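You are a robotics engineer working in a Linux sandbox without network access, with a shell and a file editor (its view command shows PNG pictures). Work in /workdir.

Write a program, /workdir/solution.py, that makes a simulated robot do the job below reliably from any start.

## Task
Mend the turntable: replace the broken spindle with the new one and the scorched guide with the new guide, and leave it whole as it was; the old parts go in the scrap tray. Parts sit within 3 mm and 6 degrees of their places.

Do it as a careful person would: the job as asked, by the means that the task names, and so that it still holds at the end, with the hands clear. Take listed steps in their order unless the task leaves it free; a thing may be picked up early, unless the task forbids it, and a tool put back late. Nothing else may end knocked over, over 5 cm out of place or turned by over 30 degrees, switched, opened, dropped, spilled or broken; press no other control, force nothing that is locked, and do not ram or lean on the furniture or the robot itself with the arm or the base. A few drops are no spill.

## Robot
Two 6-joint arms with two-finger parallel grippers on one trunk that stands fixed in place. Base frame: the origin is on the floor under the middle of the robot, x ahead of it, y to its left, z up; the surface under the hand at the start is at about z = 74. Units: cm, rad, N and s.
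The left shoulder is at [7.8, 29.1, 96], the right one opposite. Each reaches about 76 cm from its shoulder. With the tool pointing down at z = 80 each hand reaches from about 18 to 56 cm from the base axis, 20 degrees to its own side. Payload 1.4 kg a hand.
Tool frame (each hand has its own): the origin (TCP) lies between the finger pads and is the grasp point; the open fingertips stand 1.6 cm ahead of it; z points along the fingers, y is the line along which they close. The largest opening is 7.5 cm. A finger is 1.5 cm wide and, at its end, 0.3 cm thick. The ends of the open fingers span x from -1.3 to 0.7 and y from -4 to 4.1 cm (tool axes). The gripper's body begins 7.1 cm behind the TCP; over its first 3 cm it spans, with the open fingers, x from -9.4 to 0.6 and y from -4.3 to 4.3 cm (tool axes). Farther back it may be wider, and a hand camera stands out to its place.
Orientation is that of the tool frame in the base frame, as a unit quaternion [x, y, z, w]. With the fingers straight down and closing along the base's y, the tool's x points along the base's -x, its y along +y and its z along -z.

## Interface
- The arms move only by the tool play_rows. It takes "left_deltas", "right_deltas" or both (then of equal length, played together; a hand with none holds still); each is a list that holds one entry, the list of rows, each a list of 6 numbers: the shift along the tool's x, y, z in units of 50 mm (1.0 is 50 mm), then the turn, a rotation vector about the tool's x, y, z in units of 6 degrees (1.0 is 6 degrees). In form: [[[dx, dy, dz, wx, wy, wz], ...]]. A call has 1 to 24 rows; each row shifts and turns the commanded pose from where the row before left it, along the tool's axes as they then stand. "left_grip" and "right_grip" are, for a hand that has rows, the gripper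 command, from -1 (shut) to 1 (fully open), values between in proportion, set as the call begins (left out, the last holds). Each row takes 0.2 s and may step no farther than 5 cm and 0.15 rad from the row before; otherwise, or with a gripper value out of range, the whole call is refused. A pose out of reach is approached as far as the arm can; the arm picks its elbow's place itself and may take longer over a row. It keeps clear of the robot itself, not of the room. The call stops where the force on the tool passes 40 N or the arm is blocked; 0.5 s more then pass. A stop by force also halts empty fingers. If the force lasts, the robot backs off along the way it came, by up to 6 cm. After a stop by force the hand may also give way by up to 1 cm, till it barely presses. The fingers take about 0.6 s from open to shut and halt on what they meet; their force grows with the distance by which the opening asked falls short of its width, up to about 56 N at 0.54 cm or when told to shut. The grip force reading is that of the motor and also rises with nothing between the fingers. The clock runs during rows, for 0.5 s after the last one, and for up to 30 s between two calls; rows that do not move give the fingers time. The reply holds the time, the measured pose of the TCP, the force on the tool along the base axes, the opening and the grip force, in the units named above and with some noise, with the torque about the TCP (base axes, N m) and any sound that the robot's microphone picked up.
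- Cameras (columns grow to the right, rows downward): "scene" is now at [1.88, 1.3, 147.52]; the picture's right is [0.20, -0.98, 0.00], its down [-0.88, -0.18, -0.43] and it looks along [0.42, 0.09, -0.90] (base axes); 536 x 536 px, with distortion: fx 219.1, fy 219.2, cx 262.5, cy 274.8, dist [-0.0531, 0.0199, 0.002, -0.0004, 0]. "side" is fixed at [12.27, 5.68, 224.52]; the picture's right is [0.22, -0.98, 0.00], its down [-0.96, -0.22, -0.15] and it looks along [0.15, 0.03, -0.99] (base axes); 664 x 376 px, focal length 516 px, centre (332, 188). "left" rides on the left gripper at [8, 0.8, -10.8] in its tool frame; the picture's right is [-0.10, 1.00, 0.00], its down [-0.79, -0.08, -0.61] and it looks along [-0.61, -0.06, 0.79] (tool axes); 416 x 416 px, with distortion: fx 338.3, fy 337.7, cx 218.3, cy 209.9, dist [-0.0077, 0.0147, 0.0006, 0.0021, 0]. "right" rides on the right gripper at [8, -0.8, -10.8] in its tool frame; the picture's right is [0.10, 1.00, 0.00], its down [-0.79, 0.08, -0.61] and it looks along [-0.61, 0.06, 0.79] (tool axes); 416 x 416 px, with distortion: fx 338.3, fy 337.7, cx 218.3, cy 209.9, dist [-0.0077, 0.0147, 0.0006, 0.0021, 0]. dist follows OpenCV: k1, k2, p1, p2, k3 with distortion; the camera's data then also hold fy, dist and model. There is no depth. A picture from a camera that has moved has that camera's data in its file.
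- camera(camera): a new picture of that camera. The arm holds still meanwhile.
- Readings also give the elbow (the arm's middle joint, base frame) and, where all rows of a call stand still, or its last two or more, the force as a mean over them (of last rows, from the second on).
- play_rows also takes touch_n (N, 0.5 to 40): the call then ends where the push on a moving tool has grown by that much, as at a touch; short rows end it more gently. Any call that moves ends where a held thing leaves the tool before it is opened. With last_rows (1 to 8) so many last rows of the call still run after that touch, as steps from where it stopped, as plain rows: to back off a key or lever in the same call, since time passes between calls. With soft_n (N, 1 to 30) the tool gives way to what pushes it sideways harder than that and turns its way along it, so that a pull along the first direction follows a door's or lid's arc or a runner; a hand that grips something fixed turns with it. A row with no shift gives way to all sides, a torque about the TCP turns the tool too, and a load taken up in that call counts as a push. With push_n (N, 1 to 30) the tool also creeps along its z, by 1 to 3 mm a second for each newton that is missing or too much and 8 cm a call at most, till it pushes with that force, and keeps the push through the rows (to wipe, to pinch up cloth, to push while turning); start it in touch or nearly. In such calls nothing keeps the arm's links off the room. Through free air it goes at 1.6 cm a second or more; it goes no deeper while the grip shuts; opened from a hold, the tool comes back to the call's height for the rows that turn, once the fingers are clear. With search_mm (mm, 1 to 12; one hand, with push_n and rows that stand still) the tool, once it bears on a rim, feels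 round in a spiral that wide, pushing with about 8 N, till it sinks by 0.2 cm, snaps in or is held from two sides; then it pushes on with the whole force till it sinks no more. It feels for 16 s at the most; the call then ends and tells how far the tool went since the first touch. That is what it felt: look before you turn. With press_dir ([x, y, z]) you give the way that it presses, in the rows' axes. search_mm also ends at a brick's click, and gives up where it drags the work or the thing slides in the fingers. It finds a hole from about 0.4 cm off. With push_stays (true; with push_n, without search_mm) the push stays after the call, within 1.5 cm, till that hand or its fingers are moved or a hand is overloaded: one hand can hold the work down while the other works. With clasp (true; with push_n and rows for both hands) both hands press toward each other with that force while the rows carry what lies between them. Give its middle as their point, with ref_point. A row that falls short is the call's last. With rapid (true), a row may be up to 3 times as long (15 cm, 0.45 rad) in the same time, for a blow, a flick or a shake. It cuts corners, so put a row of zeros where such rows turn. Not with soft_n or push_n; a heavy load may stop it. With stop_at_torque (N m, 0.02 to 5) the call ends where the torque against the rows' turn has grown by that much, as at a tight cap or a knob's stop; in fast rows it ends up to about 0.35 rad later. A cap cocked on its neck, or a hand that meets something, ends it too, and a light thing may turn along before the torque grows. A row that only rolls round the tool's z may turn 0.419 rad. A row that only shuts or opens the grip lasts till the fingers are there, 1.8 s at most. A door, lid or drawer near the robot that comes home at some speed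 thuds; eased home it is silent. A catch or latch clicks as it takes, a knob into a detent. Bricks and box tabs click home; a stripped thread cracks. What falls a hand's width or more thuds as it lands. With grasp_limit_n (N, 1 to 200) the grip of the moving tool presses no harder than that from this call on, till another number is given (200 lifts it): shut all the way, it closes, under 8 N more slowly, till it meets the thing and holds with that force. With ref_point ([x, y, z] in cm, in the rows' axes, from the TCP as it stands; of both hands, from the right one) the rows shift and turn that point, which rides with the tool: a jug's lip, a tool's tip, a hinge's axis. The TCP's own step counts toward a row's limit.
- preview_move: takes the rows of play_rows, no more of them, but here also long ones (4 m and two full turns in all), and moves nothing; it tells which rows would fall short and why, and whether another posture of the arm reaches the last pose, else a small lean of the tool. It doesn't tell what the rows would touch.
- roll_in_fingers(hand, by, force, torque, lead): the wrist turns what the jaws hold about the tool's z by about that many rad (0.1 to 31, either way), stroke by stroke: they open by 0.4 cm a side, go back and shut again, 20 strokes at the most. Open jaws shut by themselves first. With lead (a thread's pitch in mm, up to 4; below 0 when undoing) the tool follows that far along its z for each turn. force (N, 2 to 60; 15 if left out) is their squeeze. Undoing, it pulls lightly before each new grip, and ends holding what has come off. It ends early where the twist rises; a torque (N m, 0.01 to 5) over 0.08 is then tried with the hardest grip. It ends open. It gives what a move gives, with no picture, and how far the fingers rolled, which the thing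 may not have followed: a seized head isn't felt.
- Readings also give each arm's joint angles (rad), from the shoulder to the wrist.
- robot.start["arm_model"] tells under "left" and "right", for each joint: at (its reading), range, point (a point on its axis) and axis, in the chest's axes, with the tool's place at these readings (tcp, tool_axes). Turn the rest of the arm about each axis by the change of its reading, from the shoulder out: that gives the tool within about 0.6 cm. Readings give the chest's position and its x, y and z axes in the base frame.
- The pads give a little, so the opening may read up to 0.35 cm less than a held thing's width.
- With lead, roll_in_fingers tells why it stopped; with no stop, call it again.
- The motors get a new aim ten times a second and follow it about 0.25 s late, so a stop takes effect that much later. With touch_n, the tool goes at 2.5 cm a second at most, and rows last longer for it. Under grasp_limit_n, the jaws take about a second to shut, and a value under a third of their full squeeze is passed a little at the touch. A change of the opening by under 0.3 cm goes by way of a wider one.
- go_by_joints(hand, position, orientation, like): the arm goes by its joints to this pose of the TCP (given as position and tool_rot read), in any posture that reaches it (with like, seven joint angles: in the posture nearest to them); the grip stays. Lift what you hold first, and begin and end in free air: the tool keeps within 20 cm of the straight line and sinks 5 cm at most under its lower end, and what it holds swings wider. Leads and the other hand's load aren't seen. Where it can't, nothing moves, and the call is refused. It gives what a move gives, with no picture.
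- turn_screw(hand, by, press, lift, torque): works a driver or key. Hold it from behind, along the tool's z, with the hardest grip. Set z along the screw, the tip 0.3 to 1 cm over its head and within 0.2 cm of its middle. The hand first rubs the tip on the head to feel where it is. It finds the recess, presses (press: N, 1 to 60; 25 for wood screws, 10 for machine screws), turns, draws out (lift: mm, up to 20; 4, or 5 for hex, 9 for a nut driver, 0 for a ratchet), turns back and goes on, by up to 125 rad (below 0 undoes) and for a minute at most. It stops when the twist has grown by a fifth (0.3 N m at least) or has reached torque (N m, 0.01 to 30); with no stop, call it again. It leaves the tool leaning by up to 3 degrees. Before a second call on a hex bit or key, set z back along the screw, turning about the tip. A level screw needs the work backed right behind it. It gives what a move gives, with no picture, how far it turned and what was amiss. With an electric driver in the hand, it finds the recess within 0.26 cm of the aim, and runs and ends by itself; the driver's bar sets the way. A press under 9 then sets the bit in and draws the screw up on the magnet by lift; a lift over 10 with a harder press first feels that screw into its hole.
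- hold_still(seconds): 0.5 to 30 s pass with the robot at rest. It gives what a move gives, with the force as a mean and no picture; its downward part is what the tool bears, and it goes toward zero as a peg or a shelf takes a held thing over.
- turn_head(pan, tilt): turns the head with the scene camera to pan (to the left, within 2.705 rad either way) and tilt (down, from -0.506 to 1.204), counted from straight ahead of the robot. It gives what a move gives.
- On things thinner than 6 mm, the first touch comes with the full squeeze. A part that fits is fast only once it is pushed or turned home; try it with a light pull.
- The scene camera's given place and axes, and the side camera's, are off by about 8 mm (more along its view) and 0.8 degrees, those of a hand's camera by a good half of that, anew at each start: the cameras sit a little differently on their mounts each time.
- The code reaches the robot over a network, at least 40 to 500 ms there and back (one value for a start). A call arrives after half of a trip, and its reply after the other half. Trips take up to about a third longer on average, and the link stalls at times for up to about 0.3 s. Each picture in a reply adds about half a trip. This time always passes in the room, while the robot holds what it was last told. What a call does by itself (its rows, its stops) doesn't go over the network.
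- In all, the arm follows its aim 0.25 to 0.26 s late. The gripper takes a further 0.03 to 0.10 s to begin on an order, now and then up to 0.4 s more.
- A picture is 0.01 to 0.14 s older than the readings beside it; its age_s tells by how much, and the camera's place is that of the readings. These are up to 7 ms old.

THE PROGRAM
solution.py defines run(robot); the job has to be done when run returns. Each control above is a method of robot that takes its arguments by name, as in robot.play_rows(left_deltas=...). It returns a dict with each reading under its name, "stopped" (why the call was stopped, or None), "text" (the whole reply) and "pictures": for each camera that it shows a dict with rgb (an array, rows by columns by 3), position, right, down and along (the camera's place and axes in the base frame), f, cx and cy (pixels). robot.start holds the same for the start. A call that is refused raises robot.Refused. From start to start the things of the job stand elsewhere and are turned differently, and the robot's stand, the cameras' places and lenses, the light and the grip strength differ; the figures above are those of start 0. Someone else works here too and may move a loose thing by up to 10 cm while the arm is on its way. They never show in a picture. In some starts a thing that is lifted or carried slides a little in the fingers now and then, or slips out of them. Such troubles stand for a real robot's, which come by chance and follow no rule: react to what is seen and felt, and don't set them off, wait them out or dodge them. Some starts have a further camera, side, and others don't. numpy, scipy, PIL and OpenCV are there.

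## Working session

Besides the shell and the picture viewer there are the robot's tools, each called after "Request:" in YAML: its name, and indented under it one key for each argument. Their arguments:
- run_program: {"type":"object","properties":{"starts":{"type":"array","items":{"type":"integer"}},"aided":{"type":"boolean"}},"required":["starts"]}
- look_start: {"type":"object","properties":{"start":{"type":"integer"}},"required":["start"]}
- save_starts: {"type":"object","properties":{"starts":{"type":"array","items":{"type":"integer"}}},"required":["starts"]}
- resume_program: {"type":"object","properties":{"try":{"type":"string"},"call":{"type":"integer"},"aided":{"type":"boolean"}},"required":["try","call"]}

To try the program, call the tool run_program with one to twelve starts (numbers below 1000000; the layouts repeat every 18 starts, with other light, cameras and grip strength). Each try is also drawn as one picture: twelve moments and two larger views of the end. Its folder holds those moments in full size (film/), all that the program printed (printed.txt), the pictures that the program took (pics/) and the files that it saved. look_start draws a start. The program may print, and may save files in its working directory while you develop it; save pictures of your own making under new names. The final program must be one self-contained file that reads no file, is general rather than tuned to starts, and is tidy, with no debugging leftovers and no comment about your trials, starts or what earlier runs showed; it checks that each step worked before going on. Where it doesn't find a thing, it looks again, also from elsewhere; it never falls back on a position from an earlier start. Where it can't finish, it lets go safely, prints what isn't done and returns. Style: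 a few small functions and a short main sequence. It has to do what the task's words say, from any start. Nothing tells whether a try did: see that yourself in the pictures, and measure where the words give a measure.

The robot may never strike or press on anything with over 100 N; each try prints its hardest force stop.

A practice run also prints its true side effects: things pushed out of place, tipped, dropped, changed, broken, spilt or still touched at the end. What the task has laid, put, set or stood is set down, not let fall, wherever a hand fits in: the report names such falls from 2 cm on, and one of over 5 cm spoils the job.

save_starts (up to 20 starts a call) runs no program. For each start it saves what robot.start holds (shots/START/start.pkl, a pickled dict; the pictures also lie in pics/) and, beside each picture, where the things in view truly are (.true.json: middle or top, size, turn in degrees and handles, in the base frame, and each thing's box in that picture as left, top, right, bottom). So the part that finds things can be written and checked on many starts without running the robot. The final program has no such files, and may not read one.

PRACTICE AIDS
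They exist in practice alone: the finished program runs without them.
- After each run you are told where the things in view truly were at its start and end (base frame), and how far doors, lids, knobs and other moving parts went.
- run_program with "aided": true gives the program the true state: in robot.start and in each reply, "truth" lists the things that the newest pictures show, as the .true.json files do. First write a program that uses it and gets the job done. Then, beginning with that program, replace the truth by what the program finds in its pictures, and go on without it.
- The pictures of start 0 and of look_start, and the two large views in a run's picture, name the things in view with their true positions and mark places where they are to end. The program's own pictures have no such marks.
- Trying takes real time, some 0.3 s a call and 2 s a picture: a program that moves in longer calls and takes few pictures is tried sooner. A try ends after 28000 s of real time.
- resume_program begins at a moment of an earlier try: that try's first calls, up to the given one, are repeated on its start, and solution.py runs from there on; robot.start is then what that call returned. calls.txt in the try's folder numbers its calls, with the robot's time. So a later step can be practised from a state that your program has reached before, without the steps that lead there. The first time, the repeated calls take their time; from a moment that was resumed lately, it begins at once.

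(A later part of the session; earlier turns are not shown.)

```bash
cd /workdir; cat src/0_head.py src/a_geometry.py src/b_fit.py src/c_shapes.py
```

```text
from collections import namedtuple
from functools import lru_cache, partial
from itertools import islice, product

import cv2
import numpy as np
from scipy.spatial.distance import cdist
from scipy.spatial.transform import Rotation

# ---------------------------------------------------------------- poses (cm, rad)

UP = np.array([0.0, 0.0, 1.0])
FINGERS_DOWN = np.diag([-1.0, 1.0, -1.0, 1.0])
inv = np.linalg.inv
norm = np.linalg.norm
rad = np.radians


def shift(*xyz):
    pose = np.eye(4)
    pose[:3, 3] = np.hstack(xyz)
    return pose


def up(height):
    return shift(0, 0, height)


def turn(axis, angle):
    return from_twist(np.r_[0, 0, 0, np.eye(3)["xyz".index(axis)] * angle])


def from_twist(twist):
    """The pose of a shift (first three numbers) and a rotation vector (last three)."""
    pose = shift(twist[:3])
    pose[:3, :3] = cv2.Rodrigues(np.array(twist[3:], float))[0]
    return pose


def to_twist(pose):
    return np.r_[pose[:3, 3], Rotation.from_matrix(pose[:3, :3]).as_rotvec()]


def apply(pose, points):
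    return np.asarray(points, float) @ pose[:3, :3].T + pose[:3, 3]


def between(start, end, share):
    return start @ from_twist(to_twist(inv(start) @ end) * share)


def near(pose, other, cm, degrees):
    error = to_twist(inv(pose) @ other)
    return norm(error[:3]) < cm and norm(error[3:]) < rad(degrees)


def spins(pose, *degrees):
    """The pose turned about the vertical by each angle of a range."""
    return [shift(pose[:3, 3]) @ turn("z", rad(angle)) @ shift(-pose[:3, 3]) @ pose for angle in range(*degrees)]


def adjoint(pose):
    """Maps a small twist in the pose's own frame to the frame in which the pose is given."""
    rotation = pose[:3, :3]
    return np.block([[rotation, np.cross(pose[:3, 3], rotation.T).T], [np.zeros((3, 3)), rotation]])


def spread(cm, degrees):
    """Covariance of a twist; each argument is one standard deviation or one for each axis."""
    return np.diag(np.r_[np.ones(3) * cm, np.ones(3) * rad(degrees)] ** 2)


def wrap(angle, period=2 * np.pi):
    return (angle + period / 2) % period - period / 2


def heading(vector):
    return np.arctan2(vector[1], vector[0])


def tilt(pose):
    return np.arccos(np.clip(pose[2, 2], -1, 1))


def yaw(pose):
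    return np.arctan2(pose[1, 0] - pose[0, 1], pose[0, 0] + pose[1, 1])


def levelled(pose):
    return shift(pose[:3, 3]) @ turn("z", yaw(pose))


def circle(radius, z, count=72, start=0.0, end=2 * np.pi):
    angles = np.linspace(start, end, count + 1)
    return np.c_[radius * np.cos(angles), radius * np.sin(angles), np.full(count + 1, z)]

# ---------------------------------------------------------------- pictures and outline fitting

BRIGHT, PALE, RED, DARK, ANY = range(5)
EDGE_NOISE = 1.5
Outline = namedtuple("Outline", "points tangents channels")
Fit = namedtuple("Fit", "pose covariance information share count")


def outline(corners, channel, step=0.5):
    """Edge samples along a path whose left side, as the camera sees it, is higher in the channel."""
    corners = np.array(corners, float)
    sides = np.diff(corners, axis=0)
    lengths = norm(sides, axis=1)
    counts = np.maximum(1, np.round(lengths / step).astype(int))
    which = np.repeat(np.arange(len(sides)), counts)
    shares = (np.cumsum(counts)[which] - np.arange(len(which)) - 0.5) / counts[which]
    return Outline(corners[which] + shares[:, None] * sides[which], sides[which] / lengths[which, None],
                   np.full(len(which), channel))


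def joined(*outlines):
    return Outline(*map(np.concatenate, zip(*outlines)))


def only(edges, keep):
    return Outline(*(field[keep] for field in edges))


def sample(image, pixels):
    pixels = np.asarray(pixels, np.float32)
    return cv2.remap(image, pixels, None, cv2.INTER_LINEAR, borderMode=cv2.BORDER_REPLICATE)


def strength(difference):
    """A difference of colours counts whichever way it goes."""
    return norm(difference, axis=2) if difference.ndim == 3 else difference


def silhouette(eye, pieces, channel, step, hiding=()):
    """The outline of convex pieces as seen from the eye, but for what other pieces hide or touch."""
    ahead = -eye / norm(eye)
    right = np.cross(ahead, np.eye(3)[np.abs(ahead).argmin()])
    axes = np.array([right, np.cross(ahead, right)]).T / norm(right)

    def flat(points):
        return (points - eye) @ axes / np.maximum((points - eye) @ ahead, 0.5)[:, None]

    scale = 190 / np.abs(flat(np.concatenate([*pieces, *hiding]))).max()
    filled, outlines = np.zeros((400, 400), np.uint8), []
    for piece in [*pieces, *hiding]:
        corners = np.round(16 * (200 + scale * flat(piece))).astype(np.int32)
        hull = cv2.convexHull(corners, clockwise=True, returnPoints=False)[:, 0]
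        cv2.fillConvexPoly(filled, corners[hull], 1, shift=4)
        outlines.append(outline(piece[np.r_[hull, hull[0]]], channel, step))
    edges = joined(*outlines[:len(pieces)])
    along = flat(edges.points + 0.01 * edges.tangents) - flat(edges.points)
    outward = np.c_[-along[:, 1], along[:, 0]] / (norm(along, axis=1, keepdims=True) + 1e-12)
    columns, rows = np.round(200 + scale * flat(edges.points) + 3 * outward).astype(int).T
    return only(edges, filled[rows, columns] == 0)


class Picture:
    """One camera picture, with the camera's pose and a mask of what the hand leaves free."""

    def __init__(self, shot, camera=None):
        self.camera = camera
        self.rgb = np.asarray(shot["rgb"], np.float32)
        self.focal = np.array([shot["f"], shot.get("fy", shot["f"])])
        self.centre = np.array([shot["cx"], shot["cy"]])
        self.distortion = np.array(shot.get("dist", np.zeros(5)), float)
        self.pose = shift(shot["position"])
        self.pose[:3, :3] = Rotation.from_matrix(np.c_[shot["right"], shot["down"], shot["along"]]).as_matrix()
        self.free = np.zeros(self.rgb.shape[:2], np.float32)
        self.free[3:-3, 3:-3] = 1
        smooth = cv2.GaussianBlur(self.rgb, (0, 0), 0.7) / 128
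        red, green, blue = cv2.split(smooth)
        self.channels = {BRIGHT: smooth.mean(2), PALE: blue, RED: np.log((red + 0.1) / (green + 0.1)), DARK: -red,
                         ANY: 0.6 * smooth}

    def pixels(self, points):
        """Where points given in the camera's frame appear."""
        depth = np.maximum(points[..., 2], 0.5)
        x, y = np.clip(points[..., 0] / depth, -3, 3), np.clip(points[..., 1] / depth, -3, 3)
        k1, k2, p1, p2, k3 = self.distortion
        r2 = np.minimum(x * x + y * y, 3.5)
        gain = 1 + r2 * (k1 + r2 * (k2 + r2 * k3))
        u = x * gain + 2 * p1 * x * y + p2 * (r2 + 2 * x * x)
        v = y * gain + 2 * p2 * x * y + p1 * (r2 + 2 * y * y)
        return np.stack([u, v], -1) * self.focal + self.centre

    def locate(self, points):
        """Where points of the room appear."""
        return self.pixels(apply(inv(self.camera.pose), points))

    def trace(self, pose, edges):
        """Pixels and normals of an outline whose pose is given in the camera's frame."""
        pixels = self.pixels(apply(pose, edges.points))
        along = self.pixels(apply(pose, edges.points + 0.05 * edges.tangents)) - pixels
        along /= norm(along, axis=1, keepdims=True) + 1e-9
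        return pixels, np.c_[along[:, 1], -along[:, 0]]

    def motion(self, pose, edges, basis):
        """Pixel motion of each edge sample for each twist of the basis."""
        pixels = self.pixels(apply(pose, edges.points))
        moved = [self.pixels(apply(pose @ from_twist(1e-3 * twist), edges.points)) for twist in basis.T]
        return (np.stack(moved, -1) - pixels[..., None]) / 1e-3

    def contrast(self, edges, pixels, normals, width):
        """Rise across the edges; pixels holds one row of places for each edge sample."""
        rise = np.zeros(pixels.shape[:2], np.float32)
        for channel in np.unique(edges.channels):
            rows = edges.channels == channel
            image, step = self.channels[channel], width * normals[rows, None]
            rise[rows] = strength(sample(image, pixels[rows] + step) - sample(image, pixels[rows] - step))
        return rise


def search_outline(picture, pose, basis, edges, free, clear):
    """Coarse search: draws twists from the prior and keeps narrowing them to those that match best."""
    pixels, normals = picture.trace(pose, edges)
    keep = np.flatnonzero((np.abs(pixels - picture.centre) < 1.25 * picture.centre).all(1))
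    if len(keep) < 8:
        return np.zeros(6)
    keep = keep[::1 + len(keep) // 160]
    edges, pixels, normals = only(edges, keep), pixels[keep], normals[keep]
    motion = picture.motion(pose, edges, basis)
    sizes, ways = np.linalg.eigh(np.einsum("nik,nil->kl", motion, motion) / len(keep))
    sizes = np.sqrt(np.maximum(sizes, 1e-9))
    random = np.random.default_rng(0)
    tries = random.normal(size=(1500, 6)) * 1.2
    for width in np.geomspace(np.clip(sizes.max() / 3, 2, 9), 1.5, 5):
        places = pixels[:, None] + (motion @ tries.T).transpose(0, 2, 1)
        match = np.tanh(picture.contrast(edges, places, normals, width) / (3 * clear))
        seen = sample(free, places)
        score = (match * seen + 0.35 * (1 - seen)).mean(0) - 0.002 * (tries ** 2).sum(1)
        best = tries[np.argsort(-score)[:30]]
        jitter = random.normal(size=(900, 6)) * np.minimum(0.5, 0.6 * width / sizes) @ ways.T
        tries = np.r_[best, np.repeat(best, 30, 0) + jitter]
    return best[0]


def match_edges(picture, edges, pixels, normals, reach, free, clear):
    """For each edge sample: the distance to the likeliest edge within reach, whether it is seen and found."""
    offsets = np.arange(-reach, reach + 0.1, 0.5)
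    places = pixels[:, None] + offsets[:, None] * normals[:, None]
    along = np.c_[-normals[:, 1], normals[:, 0]][:, None]
    rise = np.mean([picture.contrast(edges, places + k * along, normals, 1.0) for k in (-1.5, 0, 1.5)], 0)
    before, here, after = rise[:, :-2], rise[:, 1:-1], rise[:, 2:]
    peaks = (here > before) & (here >= after) & (here > clear) & (sample(free, places)[:, 1:-1] > 0.5)
    score = peaks * np.sqrt(np.abs(here)) * np.exp(-(offsets[1:-1] / reach) ** 2)
    best = np.arange(len(pixels)), score.argmax(1)
    bend = np.minimum(before[best] - 2 * here[best] + after[best], -1e-9)
    distance = offsets[1:-1][best[1]] + np.clip(0.25 * (before[best] - after[best]) / bend, -0.5, 0.5)
    seen = sample(free, pixels[None])[0] > 0.5
    return distance, seen, seen & peaks[best]


def fit_outline(picture, pose, covariance, shape, free, clear=0.04):
    """Refines a pose (camera frame) of a shape, which gives its outline for a place of the eye."""
    values, vectors = np.linalg.eigh(covariance)
    basis = vectors * np.sqrt(np.maximum(values, 1e-12))
    state = search_outline(picture, pose, basis, shape(inv(pose)[:3, 3]), free, clear)
    for reach in (6, 4, 3, 2.5, 2, 2):
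        now = pose @ from_twist(basis @ state)
        edges = shape(inv(now)[:3, 3])
        pixels, normals = picture.trace(now, edges)
        distance, seen, found = match_edges(picture, edges, pixels, normals, reach, free, clear)
        slopes = np.einsum("ni,nik->nk", normals, picture.motion(now, edges, basis))
        step = np.zeros(6)
        for _ in range(4):
            weights = found / (1 + ((distance - slopes @ step) / (0.35 * reach)) ** 2) / EDGE_NOISE ** 2
            information = (slopes.T * weights) @ slopes
            step = np.linalg.solve(information + np.eye(6), (slopes.T * weights) @ distance - state)
        state = state + step
    good = found & (np.abs(distance - slopes @ step) < 1.2)
    return Fit(pose @ from_twist(basis @ state), basis @ inv(information + np.eye(6)) @ basis.T,
               inv(basis).T @ information @ inv(basis), good.sum() / max(seen.sum(), 1), int(good.sum()))


def level_grid(centre, reach, cell):
    """Points of a level square; rows run along x and columns along y."""
    steps = np.arange(-round(reach / cell), round(reach / cell) + 1) * cell
    return centre + np.stack(np.meshgrid(steps, steps, 0, indexing="ij"), -1)[:, :, 0]


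def likely_poses(picture, free, shape, rests, centre, reach, cell):
    """Slides the outline of each resting pose over a level plane; gives the poses that match best."""
    eye = picture.camera.pose[:3, 3]
    rests = [shift(centre[:2], 0) @ rest for rest in rests]
    outlines = [shape(apply(inv(rest), eye)) for rest in rests]
    margin = int((max(norm(edges.points, axis=1).max() for edges in outlines) + 3) / cell)
    grid = level_grid(centre, reach + margin * cell, cell)
    pixels, size = picture.locate(grid), len(grid) - 2 * margin
    seen = cv2.erode(sample(free, pixels), np.ones((3, 3)))

    @lru_cache(None)
    def response(channel, way):
        image = cv2.GaussianBlur(sample(picture.channels[channel], pixels), (0, 0), 0.6)
        rise = np.cos(way) * cv2.Sobel(image, -1, 0, 1) + np.sin(way) * cv2.Sobel(image, -1, 1, 0)
        return np.tanh(strength(rise) / 0.6).astype(np.float32) * seen + 0.25 * (1 - seen)

    def on_plane(points):
        return (eye + (points - eye) * (centre[2] - eye[2]) / (points[:, 2:] - eye[2]) - centre)[:, :2] / cell

    scores = np.zeros((len(rests), size, size), np.float32)
    for score, rest, edges in zip(scores, rests, outlines):
        places = on_plane(apply(rest, edges.points))
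        along = on_plane(apply(rest, edges.points + 0.05 * edges.tangents)) - places
        ways = np.round(heading(along.T) / rad(15) + 6) % 24 * rad(15)
        for (i, j), channel, way in zip(np.clip(np.round(places) + margin, 0, 2 * margin).astype(int),
                                        edges.channels, ways):
            score += response(channel, way)[i:i + size, j:j + size]
        score /= len(places)
    poses = []
    for _ in range(4):
        k, i, j = np.unravel_index(scores.argmax(), scores.shape)
        poses.append(shift(grid[i + margin, j + margin] - centre) @ rests[k])
        scores[max(k - 2, 0):k + 3, max(i - 5, 0):i + 6, max(j - 5, 0):j + 6] = -1
    return poses

# ---------------------------------------------------------------- shapes

TABLE_Z = 74.0
FINGER_OUTLINE = np.array([[0.69, 2.16, -4.7], [0.69, 0.75, -1.32], [0.68, 0.27, 1.39], [0.66, 0.01, 1.38],
                           [-0.39, 0.0, 1.38], [-1.69, 0.01, 0.01], [-3.06, 0.1, -1.54]])
FINGER_HULLS = (np.r_[FINGER_OUTLINE[1:6], [[0.7, 0, -1.3]]],
                np.array([[0.7, 0.75, -1.3], [0.7, 0, -1.3], [-1.7, 0, 0], [0.7, 2.6, -5.6], [0.7, 2.6, -7.5],
                          [0.7, 0, -7.5], [-6, 0.1, -4.3], [-9, 0.3, -7.5]]))
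PALM_HULL = np.array([[x, y, z] for x in (-9.4, 1.0) for y in (-9, 9) for z in (-6.3, -10)])


def finger_outline(opening):
    path = FINGER_OUTLINE + [0, opening / 2, 0]
    return joined(outline(path[::-1], BRIGHT, 0.12), outline(path * [1, -1, 1], BRIGHT, 0.12))


def prism(points, depth):
    return np.r_[points, points - depth * UP]


def three(piece):
    return [apply(turn("z", rad(angle)), piece) for angle in (0, 120, 240)]


def blank(mask, picture, points, margin=3):
    """Clears the part of the mask that the hull of the points (camera frame) covers."""
    hull = cv2.convexHull(np.round(picture.pixels(points)).astype(np.int32))
    cv2.fillConvexPoly(mask, hull, 0)
    cv2.polylines(mask, [hull], True, 0, 2 * margin + 1)


def blank_hand(mask, picture, tool, opening, margin=3):
    blank(mask, picture, apply(tool, PALM_HULL), margin)
    blank_fingers(mask, picture, tool, opening, margin)


def blank_fingers(mask, picture, tool, opening, margin):
    for hull in FINGER_HULLS:
        for side in (1, -1):
            blank(mask, picture, apply(tool, (hull + [0, opening / 2, 0]) * [1, side, 1]), margin)


# ---------------------------------------------------------------- solids

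Solid = namedtuple("Solid", "middle half rounding")


def box(x, y, z):
    return Solid(np.mean([x, y, z], 1), np.ptp([x, y, z], 1) / 2, 0.0)


def cylinder(radius, z):
    return box((0, 0), (0, 0), z)._replace(rounding=radius)


def distances(solid, points):
    beyond = np.abs(points - solid.middle) - solid.half
    level = norm(np.maximum(beyond[:, :2], 0), axis=1) + np.minimum(beyond[:, :2].max(1), 0) - solid.rounding
    beyond = np.c_[level, beyond[:, 2]]
    return norm(np.maximum(beyond, 0), axis=1) + np.minimum(beyond.max(1), 0)


def corners(solid):
    ways = circle(1, 0, 24, 0.1, 0.1 + 2 * np.pi)
    return prism(solid.middle + np.sign(ways + UP) * solid.half + solid.rounding * ways, 2 * solid.half[2])


def balls(points, radius):
    return np.c_[points, np.full(len(points), radius)]


def placed(pose, some_balls):
    return np.c_[apply(pose, some_balls[:, :3]), some_balls[:, 3]]


def hand_balls(opening):
    edges = [([0.6, 0.15, 1.25, 0.15], [0.5, 0.4, -1.3, 0.4]), ([0.5, 0.4, -1.3, 0.4], [0, 1.5, -7, 1.5]),
             ([-0.35, 0.15, 1.25, 0.15], [-2.7, 0.3, -1.4, 0.3]), ([-2.7, 0.3, -1.4, 0.3], [-8, 0.5, -7, 0.8])]
    finger = np.concatenate([np.linspace(a, b, 6) for a, b in edges]) + [0, opening / 2, 0, 0]
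    return np.r_[finger, finger * [1, -1, 1, 1], BODY_BALLS]


BODY_BALLS = np.r_[balls([[x, y, -9.5] for x in (-7.5, -4.4, -1.3) for y in (-4.5, -1.5, 1.5, 4.5)], 2.6),
                   balls([[-4.4, 0, z] for z in (-14, -17, -20)], 4.2), [[3, 0, -12.5, 1.5], [8.8, 0, -11.8, 2.8]]]
TABLE_SOLID = box((-100, 200), (-200, 200), (0, TABLE_Z))
ROBOT_SOLIDS = (box((-20, 15), (-45, 45), (85, 92.5)), box((-20, 13), (-40, 40), (90, 160)))
```

```bash
cd /workdir; cat src/d_kinematics.py src/e_belief.py src/f_arm.py
```

```text
# ---------------------------------------------------------------- arm kinematics

SHOULDERS = {"left": np.array([6.0, 30.0, 96.0]), "right": np.array([6.0, -30.0, 96.0])}
JOINT_AXES = "zyyyxz"
LINKS = np.array([[2, 0, 0], [0, 0, 26.4], [-6, 0, 24.5], [0, 0, 7.4], [0, 0, 0], [4.4, 0, 16.63]])
LINK_WEIGHTS = np.array([0.0, 14.0, 10.0, 6.0, 3.0, 7.0])
JOINT_RANGES = np.array([[-2.5, -1.53, 0.6, -1.535, -1.53, -2.055], [2.5, 2.05, 3.05, 1.535, 1.53, 2.055]])


def joint_frames(angles):
    """The frames of the six joints and of the tool, seen from the shoulder."""
    frames = [np.eye(4)]
    for axis, angle, link in zip(JOINT_AXES, angles, LINKS):
        frames[-1] = frames[-1] @ turn(axis, angle)
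        frames.append(frames[-1] @ shift(link))
    return np.array(frames)


def joint_angles(tool):
    """Joint angles for a tool pose seen from the shoulder; past its reach the arm comes out stretched."""
    wrist = apply(tool, -LINKS[5])
    swing = heading(wrist)
    x, y, z = (turn("z", -swing) @ tool)[:3, :3].T
    pitch = np.arctan2(z[0], z[2]) % (2 * np.pi)
    up = np.array([-np.cos(pitch), 0, np.sin(pitch)])
    out = norm(wrist[:2]) - LINKS[0, 0] - LINKS[3, 2] * np.sin(pitch)
    high = wrist[2] - LINKS[3, 2] * np.cos(pitch)
    upper, lower, span = norm(LINKS[1]), norm(LINKS[2]), np.hypot(out, high)
    cosines = np.array([upper ** 2 + span ** 2 - lower ** 2, span ** 2 - upper ** 2 - lower ** 2])
    lift, bend = np.arccos(np.clip(cosines / (2 * upper * np.array([span, lower])), -1, 1))
    shoulder, elbow = np.arctan2(out, high) - lift, bend - np.arctan2(LINKS[2, 0], LINKS[2, 2])
    return np.array([swing, shoulder, elbow, pitch - shoulder - elbow, -np.arcsin(np.clip(z[1], -1, 1)),
                     np.arctan2(y @ up, -x @ up)])


def joint_room(angles):
    return min((angles - JOINT_RANGES[0]).min(), (JOINT_RANGES[1] - angles).min())


def joint_twists(frames):
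    """The twist that each joint gives, as columns, in the frame in which the frames are given."""
    axes = frames[np.arange(6), :3, ["xyz".index(axis) for axis in JOINT_AXES]]
    return np.c_[np.cross(frames[:6, :3, 3], axes), axes].T


def weight_torques(frames, point, weight):
    """Joint torques (N m) from a weight (N) at a point."""
    return joint_twists(frames).T @ np.r_[-UP, np.cross(point, -UP)] * weight / 100


def own_torques(frames):
    middles = (frames[:-1, :3, 3] + frames[1:, :3, 3]) / 2
    return sum(weight_torques(frames, middles[i], LINK_WEIGHTS[i]) * (np.arange(6) <= i) for i in range(6))

# ---------------------------------------------------------------- what is known, and how well

class Belief:
    """One Kalman filter over the arms' errors and the poses of all things."""

    def __init__(self):
        self.mean, self.covariance = np.zeros(0), np.zeros((0, 0))

    def update(self, slopes, prior, change, posterior):
        gain = self.covariance @ slopes.T @ inv(prior)
        self.mean += gain @ change
        self.covariance -= gain @ (prior - posterior) @ gain.T
        self.covariance = (self.covariance + self.covariance.T) / 2


class Unknown:
    """Six numbers of the belief, which may stand for the error of a pose."""

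    def __init__(self, belief, pose, covariance):
        self.belief, self.index = belief, slice(len(belief.mean), len(belief.mean) + 6)
        belief.mean, belief.covariance = np.pad(belief.mean, (0, 6)), np.pad(belief.covariance, (0, 6))
        self.reset(pose, covariance)

    def reset(self, pose, covariance):
        self.anchor = pose
        self.loosen(covariance, keep=0.0)

    def loosen(self, covariance, keep=1.0):
        self.belief.mean[self.index] *= keep
        self.belief.covariance[self.index] *= keep
        self.belief.covariance[:, self.index] *= keep
        self.belief.covariance[self.index, self.index] += covariance

    @property
    def value(self):
        return self.belief.mean[self.index]

    @property
    def local(self):
        return self.anchor @ from_twist(self.value)

    def columns(self, block):
        slopes = np.zeros((6, len(self.belief.mean)))
        slopes[:, self.index] = block
        return slopes


class Thing(Unknown):
    """A thing that rests in the room or rides in the hand of its holder."""
    solids, balls, share = (), np.zeros((0, 4)), 0.6

    def __init__(self, belief, name):
        super().__init__(belief, np.eye(4), spread(0, 0))
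        self.name, self.holder, self.known = name, None, False

    def put(self, pose, covariance, holder=None):
        self.holder, self.known = holder, True
        self.reset(inv(holder.pose) @ pose if holder else pose, covariance)

    def shapes(self):
        """Functions that give the outline for a place of the eye, to be tried in turn."""
        return (self.shape,)

    def orient(self, picture):
        """Settles how the thing is turned where its outline leaves that open."""
        return True

    def spin(self, angle):
        """Turns the thing's frame about its axis and keeps what is known of its place."""
        change, belief = adjoint(turn("z", -angle)), self.belief
        self.anchor = self.anchor @ turn("z", angle)
        belief.mean[self.index] = change @ self.value
        belief.covariance[self.index] = change @ belief.covariance[self.index]
        belief.covariance[:, self.index] = belief.covariance[:, self.index] @ change.T

    @property
    def pose(self):
        return self.holder.pose @ self.local if self.holder else self.local

    @property
    def point(self):
        return self.pose[:3, 3]

    def slopes(self):
        return self.columns(adjoint(self.pose)) + (self.holder.slopes() if self.holder else 0)


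def measure(picture, thing, shape, free):
    """Fits an outline near where the thing is believed to be; gives the fit and the filter's update."""
    slopes = adjoint(inv(thing.pose)) @ (thing.slopes() - picture.camera.slopes())
    prior = slopes @ thing.belief.covariance @ slopes.T + spread(0.02, 0.1)
    expected = inv(picture.camera.pose) @ thing.pose
    fit = fit_outline(picture, expected, prior, shape, free)
    return fit, (slopes, prior, to_twist(inv(expected) @ fit.pose), fit.covariance)


def observe(picture, thing, shape, free):
    """Takes the picture into the belief if it shows the thing about where it should be."""
    fit, (slopes, prior, change, posterior) = measure(picture, thing, shape, free)
    seen = fit.share > thing.share and fit.count > 20 and change @ inv(prior) @ change < 35
    if seen:
        thing.belief.update(slopes, prior, change, posterior)
    return seen

# ---------------------------------------------------------------- one arm

STIFFNESS = np.array([80.0, 80.0, 80.0, 35.0, 12.0, 10.0])
FRICTION = np.array([4.0, 3.6, 3.6, 11.6, 11.0, 11.0]) / 1000
UNREAD_SAG = rad([0.0, 0.04, 0.0, 0.34, 0.6, 0.6])
PLAY = rad([0.1, 0.0, 0.0, 0.0, 0.0, 0.1])
FULL_OPENING = 7.5
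STILL = [[0.0] * 6] * 2


def sweep(start, goal, step):
    """Tool poses seen from the shoulder: round the shoulder, tipping no more than start and goal differ."""
    first, last = joint_angles(start), joint_angles(goal)
    swing = wrap(heading(goal[:3, 3]) - heading(start[:3, 3]))
    spin = last[0] - first[0] - last[5] + first[5]
    spin += wrap(yaw(goal @ inv(start)) - spin)
    unswung, unspun = apply(turn("z", -swing), goal[:3, 3]), turn("z", -spin) @ goal
    count = int(np.ceil(max(norm(goal[:3, 3] - start[:3, 3]), 28 * np.abs(last - first).max(), 1e-6) / step))
    poses = []
    for share in np.arange(1, count + 1) / count:
        poses.append(turn("z", share * spin) @ between(start, unspun, share))
        poses[-1][:3, 3] = apply(turn("z", share * swing), start[:3, 3] + share * (unswung - start[:3, 3]))
    return poses


def rows_between(start, goal, pace=1.0):
    twist = to_twist(inv(start) @ goal)
    count = int(np.ceil(max(norm(twist[:3]) / 4.8, norm(twist[3:]) / 0.145, 1e-6) / pace))
    moves = Rotation.from_rotvec(-np.outer(np.arange(count) / count, twist[3:])).apply(twist[:3])
    return [(np.r_[move / 5, twist[3:] / rad(6)] / count).round(6).tolist() for move in moves]


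class Arm:
    """Moves the tool to true poses: it allows for the joints' friction, sag and false readings."""

    def __init__(self, robot, belief, side):
        self.robot, self.side = robot, side
        self.outward = np.sign(SHOULDERS[side][1])
        lean = np.r_[0, 0, -0.15, rad([-0.38 * self.outward, -0.83, 0])]
        self.shoulder = Unknown(belief, shift(SHOULDERS[side]) @ from_twist(lean), spread([0.5, 0.4, 0.3], 0.3))
        self.offsets = Unknown(belief, np.eye(4), np.diag(rad([0.7, 0.9, 0.7, 1.8, 1.5, 2.8]) ** 2))
        self.offsets.value[:] = rad([0, 0.55, 0.15, 0, 0, 0])
        self.stray = Unknown(belief, np.eye(4), spread(0.1, 0.2))
        self.slack, self.trim, self.load = np.zeros(6), np.zeros(6), (np.zeros(3), 0.0)
        self.command = self.reading = self.tool_reading(robot.start)
        self.angles = joint_angles(self.reading)
        self.opening, self.heard = robot.start[side + "_grip_width"], ""
        self.mount = inv(shift(SHOULDERS[side]) @ self.reading) @ Picture(robot.start["pictures"][side]).pose
        self.camera = Thing(belief, "camera")
        self.camera.put(self.pose @ self.mount, spread([0.28, 0.28, 0.55], 0.45), self)
        self.fingers = Thing(belief, "fingers")
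        self.fingers.put(self.pose, spread(0.01, 0.05), self)

    def tool_reading(self, reply):
        tool = shift(reply[self.side + "_position"] - SHOULDERS[self.side])
        tool[:3, :3] = Rotation.from_quat(reply[self.side + "_tool_rot"]).as_matrix()
        return tool

    def note(self, reading):
        angles = joint_angles(reading)
        keep = np.exp(-norm(angles - self.angles) / 0.8)
        self.stray.loosen((1 - keep ** 2) * spread(0.1, 0.2), keep)
        self.slack = np.clip(self.slack + self.angles - angles, -PLAY, PLAY)
        self.reading, self.angles = reading, angles

    def torques(self, angles):
        """Joint torques from the arm's own weight and from its load."""
        frames = joint_frames(angles)
        return own_torques(frames), weight_torques(frames, apply(frames[-1], self.load[0]), self.load[1])

    def unread(self, angles):
        return self.offsets.value + self.slack + UNREAD_SAG * sum(self.torques(angles))

    @property
    def frames(self):
        return self.shoulder.local @ joint_frames(self.angles + self.unread(self.angles))

    @property
    def pose(self):
        return self.frames[-1] @ self.stray.local

    def slopes(self):
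        return (self.shoulder.columns(adjoint(self.shoulder.local)) + self.stray.columns(adjoint(self.pose))
                + self.offsets.columns(joint_twists(self.frames)))

    def from_shoulder(self, pose):
        return inv(self.shoulder.local) @ pose @ inv(self.stray.local)

    def room(self, pose):
        """How far the joints stay from their limits at this pose."""
        return joint_room(joint_angles(self.from_shoulder(pose)) - self.offsets.value)

    def call(self, rows, **options):
        reply = self.robot.play_rows(**{self.side + "_deltas": [rows]}, **options)
        self.note(self.tool_reading(reply))
        self.opening = reply[self.side + "_grip_width"]
        self.heard += reply.get("heard") or ""
        return not reply["stopped"] and "out of reach" not in reply["text"]

    def play(self, rows, **options):
        """Plays rows; tells whether they all ran to their end."""
        if all(self.call(rows[first:first + 24], **options) for first in range(0, len(rows), 24)):
            return True
        self.call(STILL)
        self.command = joint_frames(self.holding_aim(self.angles))[-1]
        return False

    def holding_aim(self, angles):
        own, load = self.torques(angles)
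        return angles + self.trim - (load + 0.03 * own) / STIFFNESS

    def move(self, *goals, step=2.5, press=None, **options):
        """Goes through the goals; with press (N) it ends bearing down on whatever it meets."""
        stations = [self.from_shoulder(pose) for pose in (self.pose, *goals)]
        aims, before, lead = [], self.angles, np.zeros(6)
        for tool in sum((sweep(a, b, step) for a, b in zip(stations, stations[1:])), []):
            angles = joint_angles(tool)
            angles = angles - self.unread(angles)
            lead, before = np.clip(lead + (angles - before) / 0.003, -1, 1), angles
            rest = self.holding_aim(angles)
            aims.append(rest + lead * (FRICTION + PLAY + 0.15 * np.abs(sum(self.torques(angles))) / STIFFNESS))
        if press is None:
            aims += [aims[-1], aims[-1], rest]
        else:
            push = weight_torques(joint_frames(angles), tool[:3, 3], press) / STIFFNESS
            aims += list(aims[-1] + np.outer(np.linspace(0, 1, 3 + int(abs(press))), push))
        commands = [joint_frames(np.clip(aim, *JOINT_RANGES))[-1] for aim in aims]
        rows = sum(map(rows_between, commands, commands[1:]), rows_between(self.command, commands[0], 0.2))
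        self.command = commands[-1]
        done = self.play(rows, **options)
        if done and press is None and joint_room(angles) > 0.03:
            error = np.clip(angles - self.angles, -0.04, 0.04)
            self.trim = np.clip(self.trim + 0.8 * error - 0.55 * np.clip(error, -0.01, 0.01), -0.08, 0.08)
        return done

    def settle(self, goal, cm=0.15, degrees=1.0, tries=4, step=1.0):
        for _ in range(tries):
            if near(self.pose, goal, cm, degrees):
                return True
            self.move(goal, step=step)
        return False

    def grip(self, opening, force=200):
        self.play(STILL, grasp_limit_n=force, **{self.side + "_grip": 2 * opening / FULL_OPENING - 1})

    def look(self):
        picture = Picture(self.robot.camera(camera=self.side)["pictures"][self.side], self.camera)
        self.note(shift(-SHOULDERS[self.side]) @ picture.pose @ inv(self.mount))
        return picture
```

```bash
cd /workdir; cat src/g_bench.py src/h_things.py
```

```text
# ---------------------------------------------------------------- moving about the bench

SIGHT = np.array([-0.42, 0.0, 0.9075])


class GiveUp(Exception):
    """The job cannot go on."""


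class Bench:
    """Both arms and all things; finds ways and viewpoints that keep clear of them."""

    def __init__(self, robot):
        self.belief = Belief()
        self.left, self.right = Arm(robot, self.belief, "left"), Arm(robot, self.belief, "right")
        self.things, self.parts = [], []

    def add(self, kind, name):
        self.things.append(kind(self.belief, name))
        return self.things[-1]

    def other(self, arm):
        return self.left if arm is self.right else self.right

    def arm_balls(self, arm, pose, opening=None):
        """The hand, what it holds and the forearm."""
        joints = (arm.shoulder.local @ joint_frames(joint_angles(arm.from_shoulder(pose))))[:, :3, 3]
        held = [placed(pose @ thing.local, thing.balls) for thing in self.things if thing.holder is arm]
        return np.concatenate([placed(pose, hand_balls(arm.opening if opening is None else opening)), *held,
                               balls(np.linspace((joints[2] + joints[3]) / 2, joints[3], 4), 5.0)])

    def gap(self, arm, some_balls, but=()):
        """The least distance from the balls to anything but this arm and the things named."""
        points, radii = some_balls[:, :3], some_balls[:, 3]
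        found = [distances(solid, points) - radii for solid in (TABLE_SOLID,)]
        found += [np.where(radii < 5, distances(solid, points) - radii, 99) for solid in ROBOT_SOLIDS]
        others = [self.arm_balls(self.other(arm), self.other(arm).pose) + [0, 0, 0, 1.5]]
        for thing in self.things:
            if thing.known and not thing.holder and thing not in but:
                found += [distances(solid, apply(inv(thing.pose), points)) - radii for solid in thing.solids]
                others.append(placed(thing.pose, thing.balls))
        others = np.concatenate(others)
        return min(np.min(found), (cdist(points, others[:, :3]) - others[:, 3] - radii[:, None]).min())

    def allows(self, arm, pose, gap=1.0, room=0.08, opening=None, but=()):
        return arm.room(pose) > room and self.gap(arm, self.arm_balls(arm, pose, opening), but) > gap

    def route(self, arm, goal):
        """Stations of a free way to the goal, as low as will do, or None."""
        start = arm.pose
        gap = min(1.5, *(self.gap(arm, self.arm_balls(arm, pose)) - 0.15 for pose in (start, goal)))
        room = min(0.03, arm.room(start) - 0.01)
        for out, height in product((0, 6, 12), (0, 82, 86, 90, 95, 100)):
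            way = [start, *(self.lifted(arm, pose, height, out) for pose in (start, goal)), goal]
            tools = [arm.from_shoulder(pose) for pose in way]
            passed = (arm.shoulder.local @ tool @ arm.stray.local
                      for a, b in zip(tools, tools[1:]) for tool in sweep(a, b, 2.0))
            if all(self.allows(arm, pose, gap, room) for pose in passed):
                return way[1:]
        return None

    @staticmethod
    def lifted(arm, pose, height, out):
        ahead = np.clip(36 - pose[0, 3], 0, out)
        pose = shift(ahead, 0, max(0, height - pose[2, 3])) @ pose
        swing = turn("z", heading(pose[:3, 3] - SHOULDERS[arm.side]))
        pivot = shift(pose[:3, 3]) @ swing
        leaning = [pivot @ turn("y", -rad(lean)) @ inv(pivot) @ pose for lean in (0, 10, 20, 30)]
        return next((tool for tool in leaning[:1 if arm.load[1] else 4] if arm.room(tool) > 0.08), pose)

    def travel(self, arm, goal, step=3.0):
        way = self.route(arm, goal)
        return way is not None and arm.move(*way, step=step)

    def viewpoints(self, arm, point, distance, elevation=65, azimuth=0):
        """Tool poses from which the hand's camera sees the point, those nearest to the wish first."""
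        ahead = heading(point - SHOULDERS[arm.side])
        wishes = product(range(-120, 121, 15), (-30, -20, -10, 0, 10), (0.7, 0.85, 1, 1.2, 1.45), (0, -25, 25))
        for aside, higher, farther, roll in sorted(wishes, key=lambda w: norm(np.subtract(w, (0, 0, 1, 0))
                                                                              / (45, 12, 0.25, 25))):
            view = (turn("z", ahead + rad(azimuth + aside)) @ turn("y", rad(elevation + higher - 65)) @ FINGERS_DOWN
                    @ from_twist(np.r_[0, 0, 0, SIGHT * rad(roll)]))
            pose = shift(point) @ view @ shift(-arm.mount[:3, 3] - SIGHT * distance * farther)
            ray = np.linspace(apply(pose, arm.mount[:3, 3]), point + 0.3 * UP, 30)
            if self.allows(arm, pose, 2.0, 0.12) and self.gap(arm, balls(ray, 0.0), self.parts) > 0:
                yield pose

    def face(self, arm, point, distance, elevation=65, azimuth=0):
        """Turns the hand's camera toward a point."""
        poses = self.viewpoints(arm, point, distance, elevation, azimuth)
        return any(self.travel(arm, pose) for pose in islice(poses, 8))

    def park(self, arm):
        pose = shift(32, 42 * arm.outward, 97) @ turn("z", rad(25) * arm.outward) @ FINGERS_DOWN
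        return near(arm.pose, pose, 3, 10) or self.travel(arm, pose)

    def look(self, arm):
        """A picture from the hand's camera, with both hands masked out."""
        picture = arm.look()
        if arm.opening > FULL_OPENING - 0.1:
            observe(picture, arm.fingers, lambda eye: finger_outline(arm.opening), picture.free)
        blank_hand(picture.free, picture, inv(arm.camera.local), arm.opening)
        other = self.other(arm)
        tool = inv(arm.camera.pose) @ other.pose
        for x, y, z, radius in placed(inv(arm.camera.pose), self.arm_balls(other, other.pose)):
            if z > 3 and radius > 1.4 and np.hypot(x, y) < 1.5 * z:
                centre = np.round(picture.pixels(np.array([x, y, z]))).astype(int)
                cv2.circle(picture.free, centre.tolist(), int(radius * picture.focal[0] / z), 0, -1)
        if tool[2, 3] > 12:
            blank_fingers(picture.free, picture, tool, other.opening, 5)
        return picture

    def unhidden(self, picture, thing, level):
        """The part of the picture in which nothing known hides what lies at this level."""
        free = picture.free.copy()
        for other in self.things:
            if other.known and other is not thing:
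                hulls = [apply(other.pose, corners(solid)) for solid in other.solids]
                for hull in hulls or [ball[:3] + circle(ball[3], 0, 8) for ball in placed(other.pose, other.balls)]:
                    above = apply(inv(picture.camera.pose), np.maximum(hull, [-np.inf, -np.inf, level]))
                    if hull[:, 2].max() > level + 0.3 and above[:, 2].min() > 1:
                        blank(free, picture, above, 2)
        return free


# ---------------------------------------------------------------- the things of the job

PAD = np.array([0.0, 0.0, 0.6])
TIP_CORNERS = np.array([[0.69, 0.0, 1.39], [-0.39, 0.0, 1.39]])
PLATTER_SEAT, GUIDE_SEAT, SPINDLE_SEAT = up(3.27), up(0.2), up(1.38) @ turn("z", -np.pi / 2)
Grasp = namedtuple("Grasp", "tool cost")


def pinch(lean):
    """A tool that points down, leaning about its closing line, with its lowest corner at z = 0."""
    tool = turn("y", -rad(lean)) @ FINGERS_DOWN @ shift(-PAD)
    return up(-apply(tool, TIP_CORNERS)[:, 2].min()) @ tool


def radial_grasps(angles, radius, z, leans, slant=0):
    """Grasps that close along a radius, with the hand facing either way round."""
    return [Grasp(turn("z", rad(angle)) @ shift(radius, 0, z) @ turn("y", rad(slant)) @ turn("z", rad(way)) @ pinch(lean),
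                  (abs(lean - 12) / 60) ** 2) for angle, way, lean in product(angles, (90, -90), leans)]


def glass_rim(eye, z):
    """The platter shows a dark line along those parts of its rim that are seen about from above."""
    edges = outline(circle(12.19, z, 180), DARK)
    rays = eye - edges.points
    slant = np.arctan2(-(rays * edges.points)[:, :2].sum(1) / 12.19, rays[:, 2])
    return only(edges, (slant > rad(-23)) & (slant < rad(32)))


class Base(Thing):
    """Its frame lies on the hub, 5 cm over the table, with x toward the back wall."""
    solids = (box((-15.3, 15.3), (-15.1, 15.1), (-5, 0.0)), box((14.5, 15.3), (-15.1, 15.1), (0, 4.6)),
              box((-15.3, -9.3), (-15.1, 15.1), (-5, 0.4)), box((9.3, 15), (-15.1, 15.1), (-5, 0.4)),
              box((-15, 15), (9.3, 15.1), (-5, 0.4)), box((-15, 15), (-15.1, -9.3), (-5, 0.4)),
              box((-15, 15), (14.7, 15.1), (-5, 0.9)), box((-15, 15), (-15.1, -14.7), (-5, 0.9)),
              box((-13, 13), (-17.2, 17.2), (-5, -4.6)), box((21, 60), (-30, 38), (-5, 24)))
    rests, cell, distance, covered = spins(up(5), -45, 46, 3), 0.4, 46, True

    def shape(self, eye):
        parts = [outline([[-14.52, 14, 0.36], [-14.52, -14, 0.36]], PALE)]
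        for side in (1, -1):
            z = 0.89 if eye[1] * side > 14.75 else 0.31
            parts.append(outline([[14 * side, 14.75 * side, z], [-14 * side, 14.75 * side, z]], PALE))
        edges = joined(*parts)
        if self.covered:
            through = edges.points + (eye - edges.points) * 2.8 / eye[2]
            return joined(only(edges, norm(through[:, :2], axis=1) > 12.7), glass_rim(eye, PLATTER_SEAT[2, 3]))
        return joined(edges, outline(circle(9.27, 0.46, 120)[::-1], PALE), outline(circle(0.8, 0.16, 24), DARK),
                      outline(circle(0.2, 0.18, 10) + [0, -3.1, 0], RED))


class Tray(Thing):
    solids = (box((-11.5, 11.5), (-12.5, 12.5), (-3, -2.6)),
              *(box((x - 0.25, x + 0.25), (-12.5, 12.5), (-3, 0)) for x in (-11.3, 11.3)),
              *(box((-11.5, 11.5), (y - 0.25, y + 0.25), (-3, 0)) for y in (-12.3, 12.3)))
    rests, cell, distance = spins(up(3), -90, 90, 3), 0.5, 40

    def shape(self, eye):
        return silhouette(eye, [corners(box((-11.5, 11.5), (-12.5, 12.5), (-3, 0)))], RED, 0.8)


class Block(Thing):
    solids = (cylinder(2.8, (-1.6, 0)),)
    rests, cell, distance = [up(1.6)], 0.15, 24

    def shape(self, eye):
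        return joined(outline(circle(2.8, 0, 48), ANY), outline(circle(0.75, 0, 24), DARK))


class Part(Thing):
    """A thing to be carried: its grasps, how wide they open, what they read when shut, their force."""
    weight, cell = 0.0, 0.15


class Spindle(Part):
    """Its frame lies on top of the head, with x toward the lobe that has the red dot."""
    lobe = np.r_[circle(2.46, 0, 4, -0.39, 0.39), circle(2.66, -0.54, 4, -0.386, 0.386),
                 prism(np.array([[1, 0.8, 0], [1, -0.8, 0]]), 0.22)]
    pieces = [prism(circle(1.36, 0, 30), 0.22), prism(circle(0.64, 0, 16), 2.65), *three(lobe)]
    dot = np.array([1.82, 0, 0])
    balls = np.r_[balls(np.concatenate(three([[2.1, 0.5, -0.2], [2.1, -0.5, -0.2], [1, 0, -0.2]])), 0.55),
                  balls([[0, 0, -0.3], [0, 0, -1.2], [0, 0, -2.1]], 0.65)]
    lying = up(1.95) @ turn("y", rad(-58))
    rests, distance = spins(up(2.78), 0, 120, 8) + spins(lying, 0, 360, 10), 22
    grasps = radial_grasps((0, 120, 240), 0.62, -1.0, range(-18, 43, 6))
    opening, widths, force = 5.6, (3.3, 4.5), 25

    def shapes(self):
        return self.shape, partial(self.shape, channel=ANY)

    def shape(self, eye, channel=PALE):
        edges = silhouette(eye, self.pieces, channel, 0.2)
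        return joined(edges, outline(circle(0.2, 0, 10) + self.dot, RED)) if eye[2] > 0.3 * norm(eye) else edges

    def orient(self, picture):
        spots = apply(self.pose, three(np.r_[circle(0.08, 0, 7), circle(0.45, 0, 7)] + self.dot))
        red = sample(picture.channels[RED], picture.locate(spots))
        marks = red[:, :8].mean(1) - red[:, 8:].max(1)
        if marks.max() > 0.2:
            self.spin(rad(120) * marks.argmax())
        return marks.max() > 0.2


class BrokenSpindle(Spindle):
    widths = (2.8, 4.5)

    def shape(self, eye, channel=DARK):
        """The ends of the two lobes without the dot are chipped, and so left out."""
        edges = super().shape(eye, channel)
        return only(edges, (norm(edges.points[:, :2], axis=1) < 2.1) | (edges.points[:, 0] > 0.5))


class Guide(Part):
    """Its frame lies in the middle of the band, with x toward a wheel."""
    band = [prism(np.r_[circle(7.14, 0.4, 2, a, a + rad(12)), circle(7.52, 0.4, 2, a, a + rad(12))], 0.8)
            for a in rad(np.arange(0, 360, 12))]
    wheels = three(apply(turn("y", np.pi / 2), prism(circle(0.68, 8.27, 16), 0.55)))
    balls = np.r_[balls(circle(7.4, 0, 48), 0.45), balls(circle(7.8, 0, 3), 0.7)]
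    rests, distance = spins(up(0.7), 0, 120, 4), 30
    grasps = radial_grasps([a for a in range(0, 360, 10) if 30 <= a % 120 <= 90], 7.33, -0.05, range(0, 37, 12))
    opening, widths, force = 1.9, (0.12, 0.9), 30

    def shapes(self):
        return self.shape, self.plain_shape

    def shape(self, eye):
        return joined(outline(circle(7.52, 0.4, 60), PALE, 1), outline(circle(7.14, 0.4, 60)[::-1], PALE, 1),
                      silhouette(eye, self.wheels, DARK, 0.2, self.band))

    def plain_shape(self, eye):
        return joined(silhouette(eye, self.band, ANY, 0.8, self.wheels), silhouette(eye, self.wheels, ANY, 0.2, self.band))


class ScorchedGuide(Guide):
    def shape(self, eye):
        edges = self.plain_shape(eye)
        return Outline(edges.points, -edges.tangents, np.full(len(edges.points), PALE))


class Platter(Part):
    """Its frame lies level with the top of the rim."""
    solids = (cylinder(12.2, (-1.5, 0)), cylinder(9.3, (-2.3, -1.5)))
    balls = np.r_[balls(circle(11.4, -0.75, 36), 0.8), balls(circle(8.5, -1.5, 24), 0.8), balls(circle(2, -1.5, 6), 0.8)]
    rests, distance = [up(2.3)], 34
    grasps = radial_grasps(range(0, 360, 15), 11.1, -1.25, range(0, 25, 12), slant=37)
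    opening, widths, force, weight = 3.2, (0.5, 1.6), 200, 7.0

    def shape(self, eye):
        return glass_rim(eye, 0)
```

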